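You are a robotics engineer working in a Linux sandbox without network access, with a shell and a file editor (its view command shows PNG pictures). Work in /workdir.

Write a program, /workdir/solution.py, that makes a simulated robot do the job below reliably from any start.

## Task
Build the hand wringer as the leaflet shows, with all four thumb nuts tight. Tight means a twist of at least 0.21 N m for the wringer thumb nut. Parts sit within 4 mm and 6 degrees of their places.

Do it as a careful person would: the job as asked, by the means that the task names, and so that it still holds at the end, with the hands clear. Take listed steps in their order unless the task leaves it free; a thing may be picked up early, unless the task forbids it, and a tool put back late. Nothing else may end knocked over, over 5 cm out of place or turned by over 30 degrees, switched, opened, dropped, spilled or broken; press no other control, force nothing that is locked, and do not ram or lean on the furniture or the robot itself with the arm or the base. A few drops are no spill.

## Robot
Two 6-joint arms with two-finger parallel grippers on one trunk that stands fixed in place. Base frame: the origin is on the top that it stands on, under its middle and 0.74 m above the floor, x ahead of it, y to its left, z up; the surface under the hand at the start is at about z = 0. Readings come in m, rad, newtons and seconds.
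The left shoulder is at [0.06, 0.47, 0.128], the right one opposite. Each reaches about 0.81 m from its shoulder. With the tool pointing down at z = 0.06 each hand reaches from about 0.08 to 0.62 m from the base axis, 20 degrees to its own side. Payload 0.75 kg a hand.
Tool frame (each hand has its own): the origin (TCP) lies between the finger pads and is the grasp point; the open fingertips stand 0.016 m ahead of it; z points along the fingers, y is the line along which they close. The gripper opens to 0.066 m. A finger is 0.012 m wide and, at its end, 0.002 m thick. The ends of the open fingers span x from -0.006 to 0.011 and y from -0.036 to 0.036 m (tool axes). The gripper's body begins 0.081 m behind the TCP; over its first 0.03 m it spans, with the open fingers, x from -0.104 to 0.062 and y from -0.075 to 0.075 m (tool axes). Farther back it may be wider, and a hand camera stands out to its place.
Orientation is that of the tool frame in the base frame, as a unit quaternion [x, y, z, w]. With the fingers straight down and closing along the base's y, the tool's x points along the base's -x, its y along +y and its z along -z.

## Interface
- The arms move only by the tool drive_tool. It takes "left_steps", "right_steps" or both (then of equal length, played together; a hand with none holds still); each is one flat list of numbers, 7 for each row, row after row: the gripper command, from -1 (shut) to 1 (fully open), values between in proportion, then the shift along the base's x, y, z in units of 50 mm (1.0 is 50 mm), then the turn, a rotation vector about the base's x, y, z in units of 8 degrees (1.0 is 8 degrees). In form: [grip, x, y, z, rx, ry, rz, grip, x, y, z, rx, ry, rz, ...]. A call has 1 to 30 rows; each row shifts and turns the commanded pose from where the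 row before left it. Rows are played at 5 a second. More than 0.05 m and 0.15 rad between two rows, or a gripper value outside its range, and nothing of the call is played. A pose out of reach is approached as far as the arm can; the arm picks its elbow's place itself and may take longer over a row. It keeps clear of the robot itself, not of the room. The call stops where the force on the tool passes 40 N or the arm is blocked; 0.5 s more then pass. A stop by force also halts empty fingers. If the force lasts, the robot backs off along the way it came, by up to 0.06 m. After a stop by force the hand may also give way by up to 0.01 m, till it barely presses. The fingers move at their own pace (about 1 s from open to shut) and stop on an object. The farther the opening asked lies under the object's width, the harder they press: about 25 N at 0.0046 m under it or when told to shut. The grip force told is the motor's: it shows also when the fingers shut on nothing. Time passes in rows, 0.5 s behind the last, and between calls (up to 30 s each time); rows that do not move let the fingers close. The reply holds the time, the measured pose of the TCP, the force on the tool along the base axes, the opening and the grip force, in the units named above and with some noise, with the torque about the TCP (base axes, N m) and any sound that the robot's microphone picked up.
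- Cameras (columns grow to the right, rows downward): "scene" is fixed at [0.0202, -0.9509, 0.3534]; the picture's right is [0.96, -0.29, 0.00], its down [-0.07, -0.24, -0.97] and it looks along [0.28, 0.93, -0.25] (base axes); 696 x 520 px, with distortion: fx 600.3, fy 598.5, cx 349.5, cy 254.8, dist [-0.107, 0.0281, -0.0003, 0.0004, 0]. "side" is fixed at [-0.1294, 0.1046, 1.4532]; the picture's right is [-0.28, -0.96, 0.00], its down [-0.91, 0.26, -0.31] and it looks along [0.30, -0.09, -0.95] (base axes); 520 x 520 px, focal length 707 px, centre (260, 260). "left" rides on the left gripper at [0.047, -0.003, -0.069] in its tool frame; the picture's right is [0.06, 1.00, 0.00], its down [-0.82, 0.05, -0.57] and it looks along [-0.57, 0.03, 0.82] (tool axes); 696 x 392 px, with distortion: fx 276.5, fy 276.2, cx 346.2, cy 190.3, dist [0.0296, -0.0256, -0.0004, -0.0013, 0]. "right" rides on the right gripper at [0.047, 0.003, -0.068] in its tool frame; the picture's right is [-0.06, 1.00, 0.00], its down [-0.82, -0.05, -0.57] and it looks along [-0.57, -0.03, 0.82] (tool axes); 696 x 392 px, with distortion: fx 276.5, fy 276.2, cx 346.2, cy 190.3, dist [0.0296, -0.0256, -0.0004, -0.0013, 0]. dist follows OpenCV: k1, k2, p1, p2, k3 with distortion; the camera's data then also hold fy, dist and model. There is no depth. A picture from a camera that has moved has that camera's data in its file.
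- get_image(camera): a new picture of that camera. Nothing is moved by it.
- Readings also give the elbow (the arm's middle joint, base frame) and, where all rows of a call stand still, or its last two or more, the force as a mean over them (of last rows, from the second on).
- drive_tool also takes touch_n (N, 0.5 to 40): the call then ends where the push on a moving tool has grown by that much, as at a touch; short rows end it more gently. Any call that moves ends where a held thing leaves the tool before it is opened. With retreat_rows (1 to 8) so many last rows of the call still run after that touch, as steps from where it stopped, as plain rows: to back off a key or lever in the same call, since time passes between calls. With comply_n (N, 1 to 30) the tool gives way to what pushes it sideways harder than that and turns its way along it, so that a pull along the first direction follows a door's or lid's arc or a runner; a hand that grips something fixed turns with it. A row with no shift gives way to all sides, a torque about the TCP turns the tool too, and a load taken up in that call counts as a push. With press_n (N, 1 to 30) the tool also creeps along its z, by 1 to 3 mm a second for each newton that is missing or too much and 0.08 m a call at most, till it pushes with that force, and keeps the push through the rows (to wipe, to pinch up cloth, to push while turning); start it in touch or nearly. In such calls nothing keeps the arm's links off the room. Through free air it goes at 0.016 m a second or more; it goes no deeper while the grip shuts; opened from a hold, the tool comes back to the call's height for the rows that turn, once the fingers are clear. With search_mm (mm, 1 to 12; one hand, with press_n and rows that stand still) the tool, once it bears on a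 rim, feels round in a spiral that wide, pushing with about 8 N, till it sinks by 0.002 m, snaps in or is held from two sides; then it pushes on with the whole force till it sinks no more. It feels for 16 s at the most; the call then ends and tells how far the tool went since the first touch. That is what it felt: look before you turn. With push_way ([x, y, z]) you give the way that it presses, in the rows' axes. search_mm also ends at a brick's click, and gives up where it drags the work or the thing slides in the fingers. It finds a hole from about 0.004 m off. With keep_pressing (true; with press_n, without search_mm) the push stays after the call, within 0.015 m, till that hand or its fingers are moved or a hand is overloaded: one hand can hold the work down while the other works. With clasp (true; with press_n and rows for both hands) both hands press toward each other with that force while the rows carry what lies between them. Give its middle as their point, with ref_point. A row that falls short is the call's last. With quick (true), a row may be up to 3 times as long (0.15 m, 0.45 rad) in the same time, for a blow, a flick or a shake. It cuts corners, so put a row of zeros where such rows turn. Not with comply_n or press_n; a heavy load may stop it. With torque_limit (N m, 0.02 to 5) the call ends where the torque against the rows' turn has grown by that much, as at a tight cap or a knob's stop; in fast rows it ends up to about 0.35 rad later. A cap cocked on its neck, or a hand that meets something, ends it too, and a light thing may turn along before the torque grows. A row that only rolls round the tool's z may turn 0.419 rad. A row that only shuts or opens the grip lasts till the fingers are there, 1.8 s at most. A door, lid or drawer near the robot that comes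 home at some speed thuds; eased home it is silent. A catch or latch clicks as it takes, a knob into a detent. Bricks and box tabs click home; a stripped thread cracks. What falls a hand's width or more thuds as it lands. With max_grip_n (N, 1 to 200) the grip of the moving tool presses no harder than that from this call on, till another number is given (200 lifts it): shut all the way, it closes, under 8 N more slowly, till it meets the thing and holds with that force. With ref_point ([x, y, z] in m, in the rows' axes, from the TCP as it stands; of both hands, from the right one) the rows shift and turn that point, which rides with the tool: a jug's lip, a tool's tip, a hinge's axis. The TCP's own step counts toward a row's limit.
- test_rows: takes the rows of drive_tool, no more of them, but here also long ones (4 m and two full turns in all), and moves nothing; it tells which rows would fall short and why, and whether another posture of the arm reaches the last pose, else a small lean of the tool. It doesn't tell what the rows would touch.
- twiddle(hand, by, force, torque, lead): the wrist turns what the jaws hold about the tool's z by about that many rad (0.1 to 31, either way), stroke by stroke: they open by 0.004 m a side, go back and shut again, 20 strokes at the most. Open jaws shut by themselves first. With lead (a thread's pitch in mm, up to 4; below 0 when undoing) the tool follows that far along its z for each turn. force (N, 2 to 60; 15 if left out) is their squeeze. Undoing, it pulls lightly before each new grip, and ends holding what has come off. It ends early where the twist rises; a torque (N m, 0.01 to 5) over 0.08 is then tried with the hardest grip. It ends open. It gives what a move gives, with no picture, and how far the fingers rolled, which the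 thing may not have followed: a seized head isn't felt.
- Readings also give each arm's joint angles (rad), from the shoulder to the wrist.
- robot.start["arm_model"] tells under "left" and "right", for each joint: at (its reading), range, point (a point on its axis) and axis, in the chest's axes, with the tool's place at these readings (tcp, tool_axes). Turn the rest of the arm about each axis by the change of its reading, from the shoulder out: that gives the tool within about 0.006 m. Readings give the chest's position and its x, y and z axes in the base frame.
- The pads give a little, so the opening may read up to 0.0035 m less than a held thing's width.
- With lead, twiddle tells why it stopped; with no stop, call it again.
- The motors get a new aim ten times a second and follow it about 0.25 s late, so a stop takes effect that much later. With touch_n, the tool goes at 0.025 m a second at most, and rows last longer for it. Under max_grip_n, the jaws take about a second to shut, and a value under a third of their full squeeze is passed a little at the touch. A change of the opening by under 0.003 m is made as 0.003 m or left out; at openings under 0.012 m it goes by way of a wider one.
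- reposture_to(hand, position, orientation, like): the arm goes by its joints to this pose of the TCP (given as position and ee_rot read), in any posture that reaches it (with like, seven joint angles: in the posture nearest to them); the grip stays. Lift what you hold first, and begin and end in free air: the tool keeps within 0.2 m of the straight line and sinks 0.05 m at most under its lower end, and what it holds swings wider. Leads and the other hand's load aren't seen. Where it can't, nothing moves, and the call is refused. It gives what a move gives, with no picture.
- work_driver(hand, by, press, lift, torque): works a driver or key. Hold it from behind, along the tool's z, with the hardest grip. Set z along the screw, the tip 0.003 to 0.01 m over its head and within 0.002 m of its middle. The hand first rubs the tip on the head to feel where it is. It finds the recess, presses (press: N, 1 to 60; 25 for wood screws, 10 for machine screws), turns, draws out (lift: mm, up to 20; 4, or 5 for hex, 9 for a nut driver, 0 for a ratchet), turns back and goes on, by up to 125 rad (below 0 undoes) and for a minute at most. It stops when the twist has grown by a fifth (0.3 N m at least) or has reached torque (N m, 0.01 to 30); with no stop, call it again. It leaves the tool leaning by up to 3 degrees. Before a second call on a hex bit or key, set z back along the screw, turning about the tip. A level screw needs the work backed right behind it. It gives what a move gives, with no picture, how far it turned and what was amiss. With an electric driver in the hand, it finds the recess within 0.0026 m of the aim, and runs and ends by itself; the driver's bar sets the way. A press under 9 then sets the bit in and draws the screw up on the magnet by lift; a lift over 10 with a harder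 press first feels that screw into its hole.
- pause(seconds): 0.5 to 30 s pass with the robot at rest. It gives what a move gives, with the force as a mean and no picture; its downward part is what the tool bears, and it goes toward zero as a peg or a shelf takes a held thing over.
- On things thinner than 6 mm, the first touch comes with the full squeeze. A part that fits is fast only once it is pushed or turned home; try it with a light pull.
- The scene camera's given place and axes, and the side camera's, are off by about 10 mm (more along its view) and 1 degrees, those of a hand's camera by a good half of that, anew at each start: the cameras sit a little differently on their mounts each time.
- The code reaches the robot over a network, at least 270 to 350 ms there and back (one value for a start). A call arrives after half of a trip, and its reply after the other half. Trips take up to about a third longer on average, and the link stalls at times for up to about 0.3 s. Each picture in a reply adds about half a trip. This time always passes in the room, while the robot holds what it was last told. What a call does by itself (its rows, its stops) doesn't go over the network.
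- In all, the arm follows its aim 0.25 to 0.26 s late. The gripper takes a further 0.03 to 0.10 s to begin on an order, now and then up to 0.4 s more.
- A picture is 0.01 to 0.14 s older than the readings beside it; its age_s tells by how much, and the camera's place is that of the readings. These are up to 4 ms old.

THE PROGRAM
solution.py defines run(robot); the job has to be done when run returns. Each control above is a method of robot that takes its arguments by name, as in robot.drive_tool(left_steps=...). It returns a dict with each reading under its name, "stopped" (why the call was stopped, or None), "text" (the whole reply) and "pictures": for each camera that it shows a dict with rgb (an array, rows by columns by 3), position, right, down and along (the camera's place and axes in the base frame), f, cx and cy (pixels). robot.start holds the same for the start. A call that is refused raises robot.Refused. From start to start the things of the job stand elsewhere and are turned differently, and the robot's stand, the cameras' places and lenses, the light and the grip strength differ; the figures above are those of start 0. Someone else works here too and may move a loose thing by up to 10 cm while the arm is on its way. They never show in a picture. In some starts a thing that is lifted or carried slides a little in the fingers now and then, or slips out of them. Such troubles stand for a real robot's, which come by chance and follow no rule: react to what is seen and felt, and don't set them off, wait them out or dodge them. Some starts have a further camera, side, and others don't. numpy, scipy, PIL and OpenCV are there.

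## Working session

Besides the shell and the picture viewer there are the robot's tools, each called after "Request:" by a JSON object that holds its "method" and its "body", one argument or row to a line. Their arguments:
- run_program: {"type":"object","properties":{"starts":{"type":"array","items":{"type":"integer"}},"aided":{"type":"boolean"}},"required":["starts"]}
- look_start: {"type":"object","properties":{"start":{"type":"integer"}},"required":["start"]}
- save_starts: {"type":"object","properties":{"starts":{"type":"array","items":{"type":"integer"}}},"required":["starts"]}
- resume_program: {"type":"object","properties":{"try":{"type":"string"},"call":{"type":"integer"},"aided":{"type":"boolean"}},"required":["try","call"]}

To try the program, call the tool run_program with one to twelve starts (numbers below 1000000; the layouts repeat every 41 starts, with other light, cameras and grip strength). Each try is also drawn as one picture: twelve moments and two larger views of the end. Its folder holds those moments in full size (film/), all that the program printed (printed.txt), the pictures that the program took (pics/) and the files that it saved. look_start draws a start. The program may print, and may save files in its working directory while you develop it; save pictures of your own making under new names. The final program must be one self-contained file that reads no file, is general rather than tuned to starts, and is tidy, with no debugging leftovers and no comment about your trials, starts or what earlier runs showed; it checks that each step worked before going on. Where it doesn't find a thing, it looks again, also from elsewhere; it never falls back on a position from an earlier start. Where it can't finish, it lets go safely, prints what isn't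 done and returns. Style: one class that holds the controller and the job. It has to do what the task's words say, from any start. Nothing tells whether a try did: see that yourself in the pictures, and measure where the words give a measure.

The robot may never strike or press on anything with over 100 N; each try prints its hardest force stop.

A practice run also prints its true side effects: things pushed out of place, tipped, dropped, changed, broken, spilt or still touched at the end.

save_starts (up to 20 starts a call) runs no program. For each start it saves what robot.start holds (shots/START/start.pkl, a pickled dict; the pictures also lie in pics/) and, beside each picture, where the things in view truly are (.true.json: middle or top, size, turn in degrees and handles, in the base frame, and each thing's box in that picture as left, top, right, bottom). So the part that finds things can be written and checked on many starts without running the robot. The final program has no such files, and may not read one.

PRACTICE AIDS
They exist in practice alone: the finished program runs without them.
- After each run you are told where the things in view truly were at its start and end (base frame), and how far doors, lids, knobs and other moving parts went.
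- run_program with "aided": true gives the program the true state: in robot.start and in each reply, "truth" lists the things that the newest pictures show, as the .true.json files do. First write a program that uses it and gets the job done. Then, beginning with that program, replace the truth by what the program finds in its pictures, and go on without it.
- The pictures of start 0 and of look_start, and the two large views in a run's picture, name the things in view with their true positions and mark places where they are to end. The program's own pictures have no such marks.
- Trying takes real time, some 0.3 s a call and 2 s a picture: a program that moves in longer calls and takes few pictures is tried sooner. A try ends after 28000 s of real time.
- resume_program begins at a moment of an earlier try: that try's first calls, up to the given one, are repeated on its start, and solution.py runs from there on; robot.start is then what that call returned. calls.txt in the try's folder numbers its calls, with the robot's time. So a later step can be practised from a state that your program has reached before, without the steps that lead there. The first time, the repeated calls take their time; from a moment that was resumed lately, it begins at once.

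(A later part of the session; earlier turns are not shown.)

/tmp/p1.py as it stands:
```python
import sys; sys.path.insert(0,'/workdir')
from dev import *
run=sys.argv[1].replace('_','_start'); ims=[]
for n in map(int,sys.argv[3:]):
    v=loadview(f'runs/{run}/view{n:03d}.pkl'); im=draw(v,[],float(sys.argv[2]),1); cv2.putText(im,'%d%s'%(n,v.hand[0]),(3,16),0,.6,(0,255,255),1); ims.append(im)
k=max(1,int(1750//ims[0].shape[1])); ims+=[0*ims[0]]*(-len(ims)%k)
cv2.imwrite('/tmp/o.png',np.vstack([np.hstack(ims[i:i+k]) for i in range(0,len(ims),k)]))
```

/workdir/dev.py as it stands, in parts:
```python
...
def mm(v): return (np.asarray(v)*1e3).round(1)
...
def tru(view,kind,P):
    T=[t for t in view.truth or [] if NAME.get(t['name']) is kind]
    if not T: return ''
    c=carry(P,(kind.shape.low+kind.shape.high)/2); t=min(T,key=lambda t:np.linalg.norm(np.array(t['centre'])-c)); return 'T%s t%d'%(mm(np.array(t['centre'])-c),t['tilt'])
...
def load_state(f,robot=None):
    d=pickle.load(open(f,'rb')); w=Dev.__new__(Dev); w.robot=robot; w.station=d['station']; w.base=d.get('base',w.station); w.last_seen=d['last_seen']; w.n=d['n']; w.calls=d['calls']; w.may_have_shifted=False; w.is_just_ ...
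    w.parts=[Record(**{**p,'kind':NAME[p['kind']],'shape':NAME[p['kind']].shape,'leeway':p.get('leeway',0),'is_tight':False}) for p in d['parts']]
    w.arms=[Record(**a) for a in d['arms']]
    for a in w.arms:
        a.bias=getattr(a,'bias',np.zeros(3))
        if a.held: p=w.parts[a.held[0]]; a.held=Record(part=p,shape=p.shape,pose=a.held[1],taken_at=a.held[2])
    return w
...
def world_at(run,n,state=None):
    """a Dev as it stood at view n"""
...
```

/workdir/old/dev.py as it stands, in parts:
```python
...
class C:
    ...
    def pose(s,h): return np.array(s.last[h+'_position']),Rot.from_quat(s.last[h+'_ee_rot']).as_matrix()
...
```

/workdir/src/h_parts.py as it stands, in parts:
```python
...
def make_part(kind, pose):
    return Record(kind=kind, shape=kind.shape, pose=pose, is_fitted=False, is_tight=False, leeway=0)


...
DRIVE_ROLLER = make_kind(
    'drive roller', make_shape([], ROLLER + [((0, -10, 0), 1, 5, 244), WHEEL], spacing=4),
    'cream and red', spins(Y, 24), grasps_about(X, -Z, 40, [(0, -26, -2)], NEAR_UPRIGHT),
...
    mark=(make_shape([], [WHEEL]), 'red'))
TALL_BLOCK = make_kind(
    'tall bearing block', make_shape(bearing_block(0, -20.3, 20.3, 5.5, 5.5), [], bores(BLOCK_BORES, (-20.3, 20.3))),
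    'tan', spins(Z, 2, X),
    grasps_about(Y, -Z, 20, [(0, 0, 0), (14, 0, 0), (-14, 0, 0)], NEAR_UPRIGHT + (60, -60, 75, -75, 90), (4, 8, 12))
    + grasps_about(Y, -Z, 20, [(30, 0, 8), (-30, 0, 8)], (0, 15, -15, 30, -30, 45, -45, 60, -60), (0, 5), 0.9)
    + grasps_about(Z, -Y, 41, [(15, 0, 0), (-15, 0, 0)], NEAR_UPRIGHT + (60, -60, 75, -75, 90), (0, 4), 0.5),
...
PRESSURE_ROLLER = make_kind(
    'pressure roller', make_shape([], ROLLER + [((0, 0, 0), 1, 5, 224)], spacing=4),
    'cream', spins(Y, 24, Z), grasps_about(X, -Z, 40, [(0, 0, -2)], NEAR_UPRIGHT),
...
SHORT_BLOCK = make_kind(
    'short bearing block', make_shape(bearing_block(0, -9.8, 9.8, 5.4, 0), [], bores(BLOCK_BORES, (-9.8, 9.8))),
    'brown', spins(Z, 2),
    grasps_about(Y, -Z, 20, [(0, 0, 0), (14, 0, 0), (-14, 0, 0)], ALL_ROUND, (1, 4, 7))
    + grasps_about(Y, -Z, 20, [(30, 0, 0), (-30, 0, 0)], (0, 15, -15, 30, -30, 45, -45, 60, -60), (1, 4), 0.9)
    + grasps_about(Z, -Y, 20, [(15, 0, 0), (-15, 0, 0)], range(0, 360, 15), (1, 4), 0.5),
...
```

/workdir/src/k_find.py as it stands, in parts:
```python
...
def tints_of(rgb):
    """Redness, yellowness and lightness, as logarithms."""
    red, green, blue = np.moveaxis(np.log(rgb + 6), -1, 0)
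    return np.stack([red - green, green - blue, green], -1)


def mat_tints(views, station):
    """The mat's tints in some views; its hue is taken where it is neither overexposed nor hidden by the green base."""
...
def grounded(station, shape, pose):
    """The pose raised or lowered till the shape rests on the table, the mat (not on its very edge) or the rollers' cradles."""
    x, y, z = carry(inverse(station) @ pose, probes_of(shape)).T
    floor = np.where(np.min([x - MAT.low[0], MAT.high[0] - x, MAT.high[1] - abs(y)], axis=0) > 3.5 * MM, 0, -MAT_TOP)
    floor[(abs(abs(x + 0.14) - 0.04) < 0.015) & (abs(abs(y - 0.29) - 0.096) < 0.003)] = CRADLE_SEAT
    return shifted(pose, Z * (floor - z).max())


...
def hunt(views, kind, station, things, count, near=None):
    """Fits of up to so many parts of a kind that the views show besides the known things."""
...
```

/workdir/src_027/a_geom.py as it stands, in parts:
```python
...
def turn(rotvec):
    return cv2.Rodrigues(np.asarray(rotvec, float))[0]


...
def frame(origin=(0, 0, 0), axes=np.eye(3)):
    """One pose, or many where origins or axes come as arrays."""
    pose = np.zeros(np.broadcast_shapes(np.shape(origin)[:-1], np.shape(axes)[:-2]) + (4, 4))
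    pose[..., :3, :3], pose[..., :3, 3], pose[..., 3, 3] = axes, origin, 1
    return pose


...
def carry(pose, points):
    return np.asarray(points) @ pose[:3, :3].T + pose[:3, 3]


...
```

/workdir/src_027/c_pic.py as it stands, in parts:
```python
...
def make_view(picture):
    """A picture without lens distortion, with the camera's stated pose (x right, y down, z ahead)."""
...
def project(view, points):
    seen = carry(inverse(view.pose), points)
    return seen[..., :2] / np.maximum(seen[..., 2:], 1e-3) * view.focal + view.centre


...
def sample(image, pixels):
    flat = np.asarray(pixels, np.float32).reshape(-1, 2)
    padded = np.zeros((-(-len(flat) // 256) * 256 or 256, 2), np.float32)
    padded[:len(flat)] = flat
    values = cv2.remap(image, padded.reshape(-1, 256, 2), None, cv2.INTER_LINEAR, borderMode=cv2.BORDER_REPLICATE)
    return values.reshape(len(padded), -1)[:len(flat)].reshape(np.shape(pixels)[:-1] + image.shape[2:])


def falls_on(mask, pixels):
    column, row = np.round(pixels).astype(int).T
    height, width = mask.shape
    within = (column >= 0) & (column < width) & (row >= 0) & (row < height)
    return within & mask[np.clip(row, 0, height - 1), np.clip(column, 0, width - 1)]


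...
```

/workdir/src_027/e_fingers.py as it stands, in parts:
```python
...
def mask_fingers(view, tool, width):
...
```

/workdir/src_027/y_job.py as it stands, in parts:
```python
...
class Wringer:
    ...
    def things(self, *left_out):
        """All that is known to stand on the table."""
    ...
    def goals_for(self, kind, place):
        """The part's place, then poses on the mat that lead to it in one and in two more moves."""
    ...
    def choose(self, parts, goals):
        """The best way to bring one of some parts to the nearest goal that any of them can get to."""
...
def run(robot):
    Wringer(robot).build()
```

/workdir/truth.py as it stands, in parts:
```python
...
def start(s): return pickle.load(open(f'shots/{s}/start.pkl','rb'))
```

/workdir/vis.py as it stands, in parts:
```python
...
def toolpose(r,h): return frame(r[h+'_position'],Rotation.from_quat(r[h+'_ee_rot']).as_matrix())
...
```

Request:
{"method": "save_starts", "body": {
  "starts": [88,1021,1022,1023,1024,1025,1026,1027,1028,1029,1030,1031,1032,1033,1034,1035,1036,1037,1038,1039]
}}

```text
shots/88: start.pkl, pics/000_scene.true.json, pics/000_right.true.json, pics/000_left.true.json, pics/000_side.true.json
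shots/1021: start.pkl, pics/000_scene.true.json, pics/000_right.true.json, pics/000_left.true.json, pics/000_side.true.json
shots/1022: start.pkl, pics/000_scene.true.json, pics/000_right.true.json, pics/000_left.true.json, pics/000_side.true.json
shots/1023: start.pkl, pics/000_scene.true.json, pics/000_right.true.json, pics/000_left.true.json, pics/000_side.true.json
shots/1024: start.pkl, pics/000_scene.true.json, pics/000_right.true.json, pics/000_left.true.json, pics/000_side.true.json
shots/1025: start.pkl, pics/000_scene.true.json, pics/000_right.true.json, pics/000_left.true.json, pics/000_side.true.json
shots/1026: start.pkl, pics/000_scene.true.json, pics/000_right.true.json, pics/000_left.true.json, pics/000_side.true.json
shots/1027: start.pkl, pics/000_scene.true.json, pics/000_right.true.json, pics/000_left.true.json, pics/000_side.true.json
shots/1028: start.pkl, pics/000_scene.true.json, pics/000_right.true.json, pics/000_left.true.json, pics/000_side.true.json
shots/1029: start.pkl, pics/000_scene.true.json, pics/000_right.true.json, pics/000_left.true.json, pics/000_side.true.json
shots/1030: start.pkl, pics/000_scene.true.json, pics/000_right.true.json, pics/000_left.true.json, pics/000_side.true.json
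shots/1031: start.pkl, pics/000_scene.true.json, pics/000_right.true.json, pics/000_left.true.json, pics/000_side.true.json
shots/1032: start.pkl, pics/000_scene.true.json, pics/000_right.true.json, pics/000_left.true.json, pics/000_side.true.json
shots/1033: start.pkl, pics/000_scene.true.json, pics/000_right.true.json, pics/000_left.true.json, pics/000_side.true.json
shots/1034: start.pkl, pics/000_scene.true.json, pics/000_right.true.json, pics/000_left.true.json, pics/000_side.true.json
shots/1035: start.pkl, pics/000_scene.true.json, pics/000_right.true.json, pics/000_left.true.json, pics/000_side.true.json
shots/1036: start.pkl, pics/000_scene.true.json, pics/000_right.true.json, pics/000_left.true.json, pics/000_side.true.json
shots/1037: start.pkl, pics/000_scene.true.json, pics/000_right.true.json, pics/000_left.true.json, pics/000_side.true.json
shots/1038: start.pkl, pics/000_scene.true.json, pics/000_right.true.json, pics/000_left.true.json, pics/000_side.true.json
shots/1039: start.pkl, pics/000_scene.true.json, pics/000_right.true.json, pics/000_left.true.json, pics/000_side.true.json
```

Request:
{"method": "save_starts", "body": {
  "starts": [1040,1041,1042,1043,1044,1045,1046,1047,1048,1049,1050,1051,1052,1053,1054,1055,1056,1057,1058,1059]
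}}

```text
shots/1040: start.pkl, pics/000_scene.true.json, pics/000_right.true.json, pics/000_left.true.json, pics/000_side.true.json
shots/1041: start.pkl, pics/000_scene.true.json, pics/000_right.true.json, pics/000_left.true.json, pics/000_side.true.json
shots/1042: start.pkl, pics/000_scene.true.json, pics/000_right.true.json, pics/000_left.true.json, pics/000_side.true.json
shots/1043: start.pkl, pics/000_scene.true.json, pics/000_right.true.json, pics/000_left.true.json, pics/000_side.true.json
shots/1044: start.pkl, pics/000_scene.true.json, pics/000_right.true.json, pics/000_left.true.json, pics/000_side.true.json
shots/1045: start.pkl, pics/000_scene.true.json, pics/000_right.true.json, pics/000_left.true.json, pics/000_side.true.json
shots/1046: start.pkl, pics/000_scene.true.json, pics/000_right.true.json, pics/000_left.true.json, pics/000_side.true.json
shots/1047: start.pkl, pics/000_scene.true.json, pics/000_right.true.json, pics/000_left.true.json, pics/000_side.true.json
shots/1048: start.pkl, pics/000_scene.true.json, pics/000_right.true.json, pics/000_left.true.json, pics/000_side.true.json
shots/1049: start.pkl, pics/000_scene.true.json, pics/000_right.true.json, pics/000_left.true.json, pics/000_side.true.json
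shots/1050: start.pkl, pics/000_scene.true.json, pics/000_right.true.json, pics/000_left.true.json, pics/000_side.true.json
shots/1051: start.pkl, pics/000_scene.true.json, pics/000_right.true.json, pics/000_left.true.json, pics/000_side.true.json
shots/1052: start.pkl, pics/000_scene.true.json, pics/000_right.true.json, pics/000_left.true.json, pics/000_side.true.json
shots/1053: start.pkl, pics/000_scene.true.json, pics/000_right.true.json, pics/000_left.true.json, pics/000_side.true.json
shots/1054: start.pkl, pics/000_scene.true.json, pics/000_right.true.json, pics/000_left.true.json, pics/000_side.true.json
shots/1055: start.pkl, pics/000_scene.true.json, pics/000_right.true.json, pics/000_left.true.json, pics/000_side.true.json
shots/1056: start.pkl, pics/000_scene.true.json, pics/000_right.true.json, pics/000_left.true.json, pics/000_side.true.json
shots/1057: start.pkl, pics/000_scene.true.json, pics/000_right.true.json, pics/000_left.true.json, pics/000_side.true.json
shots/1058: start.pkl, pics/000_scene.true.json, pics/000_right.true.json, pics/000_left.true.json, pics/000_side.true.json
shots/1059: start.pkl, pics/000_scene.true.json, pics/000_right.true.json, pics/000_left.true.json, pics/000_side.true.json
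```

Request:
{"method": "save_starts", "body": {
  "starts": [1060,1061,1062,1063,1064,1065,1066,1067,1068,1069,1070,1071,1072,1073,1074,1075,1076,1077,1078,1079]
}}

```text
shots/1060: start.pkl, pics/000_scene.true.json, pics/000_right.true.json, pics/000_left.true.json, pics/000_side.true.json
shots/1061: start.pkl, pics/000_scene.true.json, pics/000_right.true.json, pics/000_left.true.json, pics/000_side.true.json
shots/1062: start.pkl, pics/000_scene.true.json, pics/000_right.true.json, pics/000_left.true.json, pics/000_side.true.json
shots/1063: start.pkl, pics/000_scene.true.json, pics/000_right.true.json, pics/000_left.true.json, pics/000_side.true.json
shots/1064: start.pkl, pics/000_scene.true.json, pics/000_right.true.json, pics/000_left.true.json, pics/000_side.true.json
shots/1065: start.pkl, pics/000_scene.true.json, pics/000_right.true.json, pics/000_left.true.json, pics/000_side.true.json
shots/1066: start.pkl, pics/000_scene.true.json, pics/000_right.true.json, pics/000_left.true.json, pics/000_side.true.json
shots/1067: start.pkl, pics/000_scene.true.json, pics/000_right.true.json, pics/000_left.true.json, pics/000_side.true.json
shots/1068: start.pkl, pics/000_scene.true.json, pics/000_right.true.json, pics/000_left.true.json, pics/000_side.true.json
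shots/1069: start.pkl, pics/000_scene.true.json, pics/000_right.true.json, pics/000_left.true.json, pics/000_side.true.json
shots/1070: start.pkl, pics/000_scene.true.json, pics/000_right.true.json, pics/000_left.true.json, pics/000_side.true.json
shots/1071: start.pkl, pics/000_scene.true.json, pics/000_right.true.json, pics/000_left.true.json, pics/000_side.true.json
shots/1072: start.pkl, pics/000_scene.true.json, pics/000_right.true.json, pics/000_left.true.json, pics/000_side.true.json
shots/1073: start.pkl, pics/000_scene.true.json, pics/000_right.true.json, pics/000_left.true.json, pics/000_side.true.json
shots/1074: start.pkl, pics/000_scene.true.json, pics/000_right.true.json, pics/000_left.true.json, pics/000_side.true.json
shots/1075: start.pkl, pics/000_scene.true.json, pics/000_right.true.json, pics/000_left.true.json, pics/000_side.true.json
shots/1076: start.pkl, pics/000_scene.true.json, pics/000_right.true.json, pics/000_left.true.json, pics/000_side.true.json
shots/1077: start.pkl, pics/000_scene.true.json, pics/000_right.true.json, pics/000_left.true.json, pics/000_side.true.json
shots/1078: start.pkl, pics/000_scene.true.json, pics/000_right.true.json, pics/000_left.true.json, pics/000_side.true.json
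shots/1079: start.pkl, pics/000_scene.true.json, pics/000_right.true.json, pics/000_left.true.json, pics/000_side.true.json
```

Request:
{"method": "save_starts", "body": {
  "starts": [1080,1081,1082,1083,1084,1085,1086,1087,1088,1089,1090,1091,1092,1093,1094,1095,1096,1097,1098,1099]
}}

```text
shots/1080: start.pkl, pics/000_scene.true.json, pics/000_right.true.json, pics/000_left.true.json, pics/000_side.true.json
shots/1081: start.pkl, pics/000_scene.true.json, pics/000_right.true.json, pics/000_left.true.json, pics/000_side.true.json
shots/1082: start.pkl, pics/000_scene.true.json, pics/000_right.true.json, pics/000_left.true.json, pics/000_side.true.json
shots/1083: start.pkl, pics/000_scene.true.json, pics/000_right.true.json, pics/000_left.true.json, pics/000_side.true.json
shots/1084: start.pkl, pics/000_scene.true.json, pics/000_right.true.json, pics/000_left.true.json, pics/000_side.true.json
shots/1085: start.pkl, pics/000_scene.true.json, pics/000_right.true.json, pics/000_left.true.json, pics/000_side.true.json
shots/1086: start.pkl, pics/000_scene.true.json, pics/000_right.true.json, pics/000_left.true.json, pics/000_side.true.json
shots/1087: start.pkl, pics/000_scene.true.json, pics/000_right.true.json, pics/000_left.true.json, pics/000_side.true.json
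shots/1088: start.pkl, pics/000_scene.true.json, pics/000_right.true.json, pics/000_left.true.json, pics/000_side.true.json
shots/1089: start.pkl, pics/000_scene.true.json, pics/000_right.true.json, pics/000_left.true.json, pics/000_side.true.json
shots/1090: start.pkl, pics/000_scene.true.json, pics/000_right.true.json, pics/000_left.true.json, pics/000_side.true.json
shots/1091: start.pkl, pics/000_scene.true.json, pics/000_right.true.json, pics/000_left.true.json, pics/000_side.true.json
shots/1092: start.pkl, pics/000_scene.true.json, pics/000_right.true.json, pics/000_left.true.json, pics/000_side.true.json
shots/1093: start.pkl, pics/000_scene.true.json, pics/000_right.true.json, pics/000_left.true.json, pics/000_side.true.json
shots/1094: start.pkl, pics/000_scene.true.json, pics/000_right.true.json, pics/000_left.true.json, pics/000_side.true.json
shots/1095: start.pkl, pics/000_scene.true.json, pics/000_right.true.json, pics/000_left.true.json, pics/000_side.true.json
shots/1096: start.pkl, pics/000_scene.true.json, pics/000_right.true.json, pics/000_left.true.json, pics/000_side.true.json
shots/1097: start.pkl, pics/000_scene.true.json, pics/000_right.true.json, pics/000_left.true.json, pics/000_side.true.json
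shots/1098: start.pkl, pics/000_scene.true.json, pics/000_right.true.json, pics/000_left.true.json, pics/000_side.true.json
shots/1099: start.pkl, pics/000_scene.true.json, pics/000_right.true.json, pics/000_left.true.json, pics/000_side.true.json
```

```bash
cd /workdir && cat > /tmp/n20.py <<'E'
import sys; sys.path.insert(0,'/workdir')
from dev import *
R=[]
for f in glob.glob('shots/*/start.pkl'):
    s=pickle.load(open(f,'rb')); n=int(f.split('/')[1]); row=[n]
    for h,box in (('left',(.2,.34,-.2,.2)),('right',(.2,.4,-.36,-.15))):
        v=make_view(s['pictures'][h]); tool=toolpose(s,h); mask_fingers(v,tool,.066)
        p=project(v,np.array([(x,y,.009) for x in np.arange(box[0],box[1],.005) for y in np.arange(box[2],box[3],.005)])); p=p[falls_on(v.usable,p)]
        px=sample(v.rgb,p); T=tints_of(px); ok=(px.max(1)<245)&(T[:,0]>-.15)
        g=np.asarray(s['pictures'][h]['rgb'],np.float32)[...,1]; hp=g-cv2.GaussianBlur(g,(0,0),1.5)
        gr=np.hypot(cv2.Sobel(v.rgb[...,1],cv2.CV_32F,1,0),cv2.Sobel(v.rgb[...,1],cv2.CV_32F,0,1)); sm=cv2.GaussianBlur(v.rgb[...,1],(0,0),2); gs=np.hypot(cv2.Sobel(sm,cv2.CV_32F,1,0),cv2.Sobel(sm,cv2.CV_32F,0,1))
        row+=[np.median(px.max(1)),*np.median(T[ok] if ok.sum()>10 else T,0)[:2],np.median(abs(hp[v.usable]))*1.48,np.percentile(gr,99.7)/np.percentile(gs,99.7)]
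    R.append(row)
R=np.array(R); pickle.dump(R,open('/tmp/light.pkl','wb')); print(len(R))
for j,nm in enumerate(['L level','L red','L yellow','L noise','L sharp','R level','R red','R yellow','R noise','R sharp'],1):
    o=np.argsort(R[:,j]); print(nm,'med %.2f'%np.median(R[:,j]),'low',' '.join('%d:%.2f'%tuple(R[i,[0,j]]) for i in o[:5]),'high',' '.join('%d:%.2f'%tuple(R[i,[0,j]]) for i in o[-5:]))
print(R[R[:,0]==88].round(2))
E
python /tmp/n20.py
```

```text
142
L level med nan low 1064:163.39 1005:163.48 1060:165.77 1022:166.05 1021:169.91 high 1089:nan 1092:nan 1006:nan 1059:nan 2:nan
L red med nan low 1022:0.03 1064:0.04 9:0.06 1021:0.06 1060:0.07 high 1089:nan 1092:nan 1006:nan 1059:nan 2:nan
L yellow med nan low 1064:0.10 1021:0.12 39:0.12 1087:0.13 1060:0.13 high 1089:nan 1092:nan 1006:nan 1059:nan 2:nan
L noise med 1.41 low 24:0.82 1097:0.85 1054:0.88 1073:0.88 1036:0.88 high 0:2.61 1030:2.63 1067:2.65 1022:2.73 1060:2.82
L sharp med 1.77 low 8:1.39 1075:1.45 1033:1.46 1016:1.50 1097:1.51 high 1060:2.15 0:2.16 1022:2.19 36:2.27 1063:2.30
R level med 180.94 low 34:137.76 1044:139.28 16:143.80 1052:145.47 1034:148.35 high 88:225.59 7:228.97 1095:230.59 1096:232.25 37:254.49
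R red med 0.07 low 1054:-0.01 1064:0.00 1056:0.01 1022:0.01 33:0.01 high 1080:0.14 1000:0.14 25:0.15 1049:0.15 1009:0.16
R yellow med 0.14 low 1054:0.05 33:0.05 4:0.05 1061:0.05 1084:0.06 high 1036:0.22 25:0.22 1034:0.23 2:0.23 37:0.23
R noise med 1.68 low 1008:0.90 13:0.91 1058:0.92 1000:0.93 29:0.96 high 11:2.71 1005:2.74 1093:2.74 1051:2.80 1095:2.84
R sharp med 1.79 low 35:1.52 1032:1.56 1030:1.56 1000:1.57 1010:1.57 high 1065:1.99 1079:2.00 11:2.02 1:2.04 1064:2.08
[[ 88.      nan    nan    nan   1.28   1.85 225.59   0.13   0.1    1.92   1.7 ]]
numpy/_core/fromnumeric.py:3860: RuntimeWarning: Mean of empty slice.
  return _methods._mean(a, axis=axis, dtype=dtype,
numpy/_core/_methods.py:144: RuntimeWarning: invalid value encountered in divide
  ret = ret.dtype.type(ret / rcount)
numpy/_core/_methods.py:136: RuntimeWarning: invalid value encountered in divide
  ret = um.true_divide(
```

```bash
cd /workdir && grep -n "ROLLER_LEANS\|is_plain" src/*.py | cut -c1-150 && cat > /tmp/n20.py <<'E'
import sys; sys.path.insert(0,'/workdir')
from dev import *
R=[]; ims={}
for f in glob.glob('shots/*/start.pkl'):
    s=pickle.load(open(f,'rb')); n=int(f.split('/')[1]); row=[n]
    for h in ('left','right'):
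        v=make_view(s['pictures'][h]); tool=toolpose(s,h); mask_fingers(v,tool,.066)
        p=project(v,np.array([(x,y,.009) for x in np.arange(.2,.5,.005) for y in np.arange(-.36,.36,.005)])); p=p[falls_on(v.usable,p)]
        if len(p)<30: row+=[np.nan]*4; continue
        px=sample(v.rgb,p); T=tints_of(px); g=T[:,0]>-.15; ok=(px.max(1)<245)&g
        row+=[np.percentile(px[g].max(1),70),*np.median(T[ok] if ok.sum()>10 else T,0)[:2],np.percentile(v.rgb[~v.usable&v.framed].mean(1),50)]
    R.append(row)
R=np.array(R); pickle.dump(R,open('/tmp/light.pkl','wb')); print(len(R),np.isnan(R).sum(0))
for j,nm in enumerate(['L level','L red','L yellow','L finger','R level','R red','R yellow','R finger'],1):
    S=R[~np.isnan(R[:,j])]; o=np.argsort(S[:,j]); print(nm,'med %.2f'%np.median(S[:,j]),'low',' '.join('%d:%.2f'%tuple(S[i,[0,j]]) for i in o[:5]),'high',' '.join('%d:%.2f'%tuple(S[i,[0,j]]) for i in o[-6:]))
print(R[R[:,0]==88].round(2))
E
python /tmp/n20.py
```

```text
src/h_parts.py:108:ROLLER_LEANS = tuple(unit(Z + slope * Y) for slope in (0.16, -0.16, 0.32, -0.32))
src/h_parts.py:122:    [(0, 0, 55.2)], [(0, 0, 132), (0, 0, 17)], leans=ROLLER_LEANS, ledge=7.5, usual=(-0.1, 0.29, 0.04),
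src/h_parts.py:134:    [(0, 0, 96.3)], [(0, 0, 91), (0, 0, 17)], leans=ROLLER_LEANS, ledge=7.5, usual=(-0.18, 0.29, 0.04))
src/k_find.py:18:    is_plain = (red > -0.15) & (colours.max(1) <= max(240, np.percentile(colours[red > -0.15].max(1), 10)))
src/k_find.py:19:    return np.array([np.percentile(red[is_plain], 35), np.percentile(yellow[is_plain], 65), np.median(light)])
142 [0 0 0 0 0 0 0 0 0]
L level med 196.77 low 1031:134.22 1064:147.75 1018:149.58 1035:154.96 1066:155.06 high 1:249.12 1030:252.85 11:253.22 1049:253.77 1072:254.07 1028:254.42
L red med 0.07 low 1066:-0.02 1031:-0.01 1065:0.00 1044:0.00 8:0.01 high 1051:0.12 1025:0.13 30:0.13 1076:0.13 38:0.14 16:0.15
L yellow med 0.15 low 1066:0.05 8:0.05 1044:0.06 17:0.07 1059:0.07 high 1036:0.21 1023:0.21 1015:0.21 1043:0.21 38:0.22 1034:0.23
L finger med 27.96 low 1031:12.34 1008:17.96 1029:18.29 1032:18.80 24:19.64 high 31:36.49 1028:37.08 1038:37.19 1:37.53 88:37.56 1016:39.86
R level med 186.46 low 1044:143.19 1052:149.66 16:156.84 1022:158.61 1034:159.61 high 38:222.88 1095:229.17 7:232.15 1096:235.38 88:253.02 37:254.72
R red med 0.07 low 1054:-0.01 1064:0.00 1022:0.01 1056:0.01 33:0.01 high 2:0.13 1080:0.14 1000:0.14 25:0.15 1049:0.15 1009:0.16
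R yellow med 0.15 low 1054:0.05 33:0.05 4:0.05 1061:0.06 1084:0.07 high 37:0.21 1092:0.22 1036:0.22 1034:0.23 25:0.23 2:0.23
R finger med 23.30 low 1008:12.37 2:12.92 1058:13.36 9:14.06 1044:14.79 high 1015:36.41 17:36.91 1027:37.08 1019:37.16 1010:37.83 1068:38.91
[[ 88.   231.65   0.04   0.08  37.56 253.02   0.13   0.11  22.5 ]]
```

```bash
cd /workdir && cat > /tmp/n21.py <<'E'
import sys; sys.path.insert(0,'/workdir')
from dev import *
import dev; dev.log=lambda *a:None
def views(run,ns):
    w0=load_state('runs/%s/state_cal.pkl'%run.replace('_','_start'))
    C=[world_at(run,n)[2] for n in range(w0.n-9,w0.n+1)]
    mats={h:mat_tints([v for v in C if v.hand==h],w0.station) for h in ('left','right')}
    out=[]
    for n in ns:
        w,A,v=world_at(run,n); A.mat=mats[v.hand]; out.append(v)
    for a in w.arms: a.mat=mats[a.hand]
    return w,out
w,V=views('027_88',range(16,24)); print(V[0].arm.mat)
w.parts=[p for p in w.parts if 'block' not in p.kind.name]
for k in (SHORT_BLOCK,TALL_BLOCK):
    for f in hunt(V[-6:],k,w.station,w.things(),2): print(k.name,mm(f.pose[:3,3]),'%.2f'%f.rating); w.parts.append(make_part(k,f.pose))
for ns in (range(32,36),range(34,40),range(44,48),range(56,60)):
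    w,V=views('027_90',ns); t=time.process_time()
    F=hunt(V,DRIVE_ROLLER,w.station,w.things(),1,w.last_seen['drive roller'])
    print(ns,[(mm(f.pose[:3,3]),f.pose[:3,1].round(2),round(float(f.rating),2),tru(V[0],DRIVE_ROLLER,f.pose)) for f in F],'%.1fs'%(time.process_time()-t))
    if F: best=(w,F[0])
E
python /tmp/n21.py; rm -f log.txt fits.pkl
```

```text
[0.117 0.14  5.378]
short bearing block [ 509.6 -359.1   19.6] 0.93
short bearing block [ 374.8 -438.8   17.3] 0.90
tall bearing block [ 383.4 -228.8   29.4] 0.79
tall bearing block [ 485.9 -428.6   30.8] 0.78
range(32, 36) [] 5.6s
range(34, 40) [] 7.6s
range(44, 48) [(array([347.9, 267.9,  48.5]), array([ 0.08,  0.95, -0.3 ]), 0.75, 'T[-2.9 -0.5  0.6] t22')] 3.3s
range(56, 60) [(array([346.7, 268.2,  49.3]), array([ 0.07,  0.95, -0.3 ]), 0.76, 'T[-1.8 -0.8 -0.2] t22')] 1.6s
```

```bash
cd /workdir && cat >> /tmp/n21.py <<'E'
w,f=best; p=make_part(DRIVE_ROLLER,f.pose); w.parts.append(p); dev.log=print
for a in w.arms: a.held=None
plan=w.choose([p],w.goals_for(DRIVE_ROLLER,DRIVE_ROLLER.places[0])); print(plan.cost)
print('grounded diff',mm((grounded(w.station,p.shape,p.pose)-p.pose)[2,3]))
# other ways of lying: ends on either cradle, both rollers
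for k,x in ((DRIVE_ROLLER,-.1),(PRESSURE_ROLLER,-.18)):
  for dx,dy,sl in ((.017,-.03,-.3),(-.015,-.03,-.3),(.015,.04,.3),(-.015,.04,.2),(.04,0,0),(-.04,0,0)):
    q=[e for e in w.parts if e.kind is k][0]; old=q.pose
    q.pose=grounded(w.station,k.shape,frame(carry(w.station,(x+dx,.29+dy,.04)),turn(X*sl)))
    dev.log=lambda *a:None; c=w.choose([q],w.goals_for(k,k.places[0])).cost; print(k.name[:5],dx,dy,sl,'%.1f'%c,end='; '); q.pose=old
  w.parts=[e for e in w.parts if e.kind is not DRIVE_ROLLER]; print()
E
python /tmp/n21.py | tail -6; rm -f log.txt fits.pkl; grep -n -B12 -A4 "FORCE" runs/027_start*/log.txt | cut -c19-260
```

```text
range(56, 60) [(array([346.7, 268.2,  49.3]), array([ 0.07,  0.95, -0.3 ]), 0.76, 'T[-1.8 -0.8 -0.2] t22')] 1.6s
 plan drive roller left cost 1.99 [346.7 268.2  49.3] up [-0.   -0.3   0.95] lean 33 w40 cpu 0.2
1.9935623796394841
grounded diff -0.4
drive 0.017 -0.03 -0.3 2.0; drive -0.015 -0.03 -0.3 2.2; drive 0.015 0.04 0.3 1.1; drive -0.015 0.04 0.2 1.2; drive 0.04 0 0 1.4; drive -0.04 0 0 inf; 
press 0.017 -0.03 -0.3 0.7; press -0.015 -0.03 -0.3 0.7; press 0.015 0.04 0.3 0.8; press -0.015 0.04 0.2 0.8; press 0.04 0 0 0.9; press -0.04 0 0 0.9; 
og.txt-1040-  WIND n8 lim 0.20 False ang 0 f0 [0.01, 0.26, -0.23]
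og.txt-1041-     l t=2046 #740 n7 err [-0.3  0.3 -0.7] [ -0.7 -13.   22.6   6.1 -17.    2.7] [-9.3  4.3 -0.2] w26.9 
og.txt-1042-     l t=2050 #741 n9 err [1.2 0.5 0.4] [ 0.3  1.2 -5.7 12.   1.6 -8.4] [2.9 2.4 7.6] w35.2 
og.txt-1043-  WIND n8 lim 0.20 False ang -0 f1 [-0.02, 0.17, -0.28]
og.txt-1044-     l t=2053 #742 n7 err [-0.3  0.4 -1.5] [  0.6 -16.3  33.1   2.7 -23.8   7.2] [-10.2   3.6  -0.8] w26.9 
og.txt-1045-     l t=2056 #743 n9 err [ 0.2  0.9 -0.2] [ 2.7 -1.4  4.5 -8.6 -1.8  2.7] [2.5 1.2 7.7] w34.9 
og.txt-1046-  WIND n8 lim 0.20 False ang -0 f0 [-0.11, 0.22, -0.17]
og.txt-1047-     l t=2061 #744 n7 err [ 0.1  1.  -1.9] [  0.7  -8.8  19.3   6.4 -13.    5.5] [-11.8   5.1  -1. ] w26.6 
og.txt-1048-     l t=2064 #745 n9 err [ 0.  -0.   0.5] [ 1.6  0.9 -2.5 -3.   5.4 12.4] [2.6 1.9 7.7] w34.6 
og.txt-1049-  WIND n8 lim 0.20 False ang 1 f0 [0.01, 0.14, -0.31]
og.txt-1050-     l t=2068 #746 n7 err [ 0.   0.6 -1.3] [ -0.3 -13.3  24.4   7.8 -18.7   4.7] [-10.8   4.8  -1.1] w26.2 
og.txt-1051-  !! #747 stopped in row 2 (left hand): the force on the tool passed its limit at 40 N (the readings are from after the stop); the commanded pose is now the measured one []
og.txt:1052:  FORCE ['tighten', 'tighten', '<genexpr>', 'wind', 'wind', 'follow', 'follow'] 12 {} F [10.7, -6.3, 2.4] T [0.17, 0.07, -0.03] w 0.0352 f 0.0 q [0.471, 0.73, 0.0, 0.86, 0.864, 1.684, -1.728] before [-2.9 -3.5 -0.3] [-0.2  0.9 -0.
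og.txt-1053-     view 156 crept [ 0.4 -0.2  0.1]
og.txt-1054-     l open 35.0 -> w35.2 f0.0
og.txt-1055-     l t=2073 #750 n4 err [-1.2  1.4  7.3] [  1.   -8.5 -10.   -1.2   9.9  -3.1] [-13.5   5.7  -4.8] w35.2 U
og.txt-1056- SETBACK the left arm was stopped: stopped in row 2 (left hand): the force on the tool passed its limit at 40 N (the readings are from after the stop); the commanded pose is now the measured one
```

```bash
cd /workdir && grep -h "FORCE" runs/027_start89/log.txt | cut -c200-; grep -n -B14 -A3 "did not get round a thumb" runs/027_start76/log.txt | cut -c1-150; python /tmp/p1.py 027_89 1.2 155 156
```

```text
[-2.9 -3.5 -0.3] [-0.2  0.9 -0.2] cmd [-1.1 -3.5 10.5] [-1.1 -0.8 -1.2]
1057-  !! #762 stopped in row 11 (left hand): the torque grew by the amount asked; the commanded pose is now the measured one []
1058-     l t=2169 #763 n1 err [4.8 5.8 1.7] [12.2 -4.4  1.4  8.8  0.1 -2.7] [-1.7  6.5 -5.8] w26.4 U
1059-  WIND n13 lim 0.20 True ang 61 f24 [0.02, 0.14, -0.27]
1060-     l open 35.0 -> w35.6 f1.3
1061-     l t=2173 #765 n4 err [ 0.3 -0.9  8.9] [ -0.6  -4.9 -22.   -0.9  12.3  -9.8] [-6.   6.  -4.4] w35.2 U
1062-NOTE snug
1063-  NT snug t 2173 [396.9 148.3 163.3] [((424, 51, 156), -90.0), ((396, -47, 163), 116.0), ((452, -47, 163), 24.0), ((396, 149, 165), 161.0), ((452
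1064-     l t=2177 #766 n15 err [1.2 0.3 0.5] [ -0.1   6.8 -13.6   5.2   8.4  -1.5] [-7.5  5.9 -2.9] w35.2 
1065-     view 147 crept [-0.1  0.2 -0.2]
1066-     l t=2181 #768 n8 err [-1.  -0.5  2.3] [-2.9 -0.5 -7.   2.3  6.7  2.7] [ 8.9 -7.   4.6] w35.2 
1067-     l t=2183 #769 n5 err [-0.7  0.4  0.8] [-0.4 -1.9  0.6  0.4  2.8 -0.7] [10.9 -9.3  4.5] w35.2 
1068-     l t=2185 #770 n6 err [ 0.   0.2 12.5] [ -0.1 -15.2 -16.1   1.1  10.6  -0.3] [ 5.1 -4.3  9.8] w34.8 
1069-     l open 35.0 -> w34.8 f0.0
1070-     l t=2188 #772 n4 err [-0.1  0.7 -2.5] [ 1.6  0.7  7.2 -1.7 -1.9  1. ] [-10.6   7.8  -4.9] w35.2 
1071: SETBACK the fingers did not get round a thumb nut
1072-     l t=2192 #773 n12 err [ 0.8 -0.5  1.6] [ 1.4  1.9 -6.5 -2.1  2.2 -1.7] [ 4.3 -5.3  3.3] w35.2 
1073-     l open 66.0 -> w66.0 f0.0
1074-     view 148 crept [-0.2  0.1  0. ]
```

View /tmp/o.png

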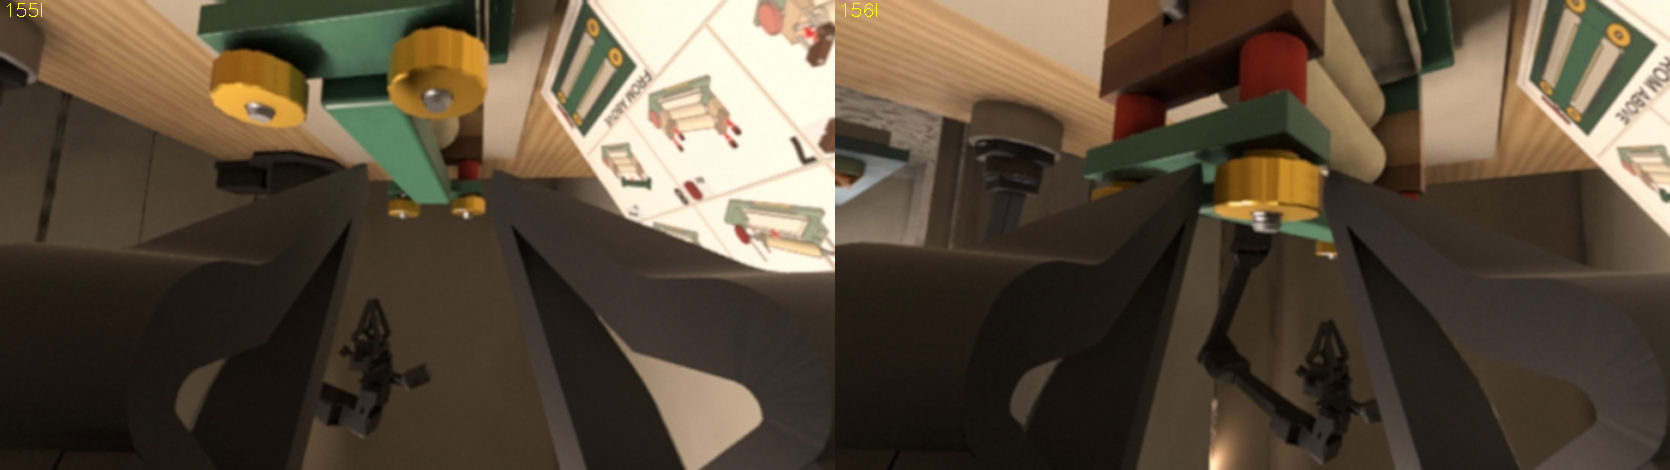

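```bash
cd /workdir && cat /tmp/sol_asm.py && cp /tmp/sol_asm.py solution.py && rm -rf src_028 && cp -r src src_028
```

```text
import sys; sys.path.insert(0,'/workdir')
from dev import *
def run(robot):
    try:
        w=Dev(robot); w.until=3600; w.limit=9
        w.tighten_nuts=lambda: w.save('nuts')
        w.build(); w.save('end')
    except Exception: log(traceback.format_exc())
```

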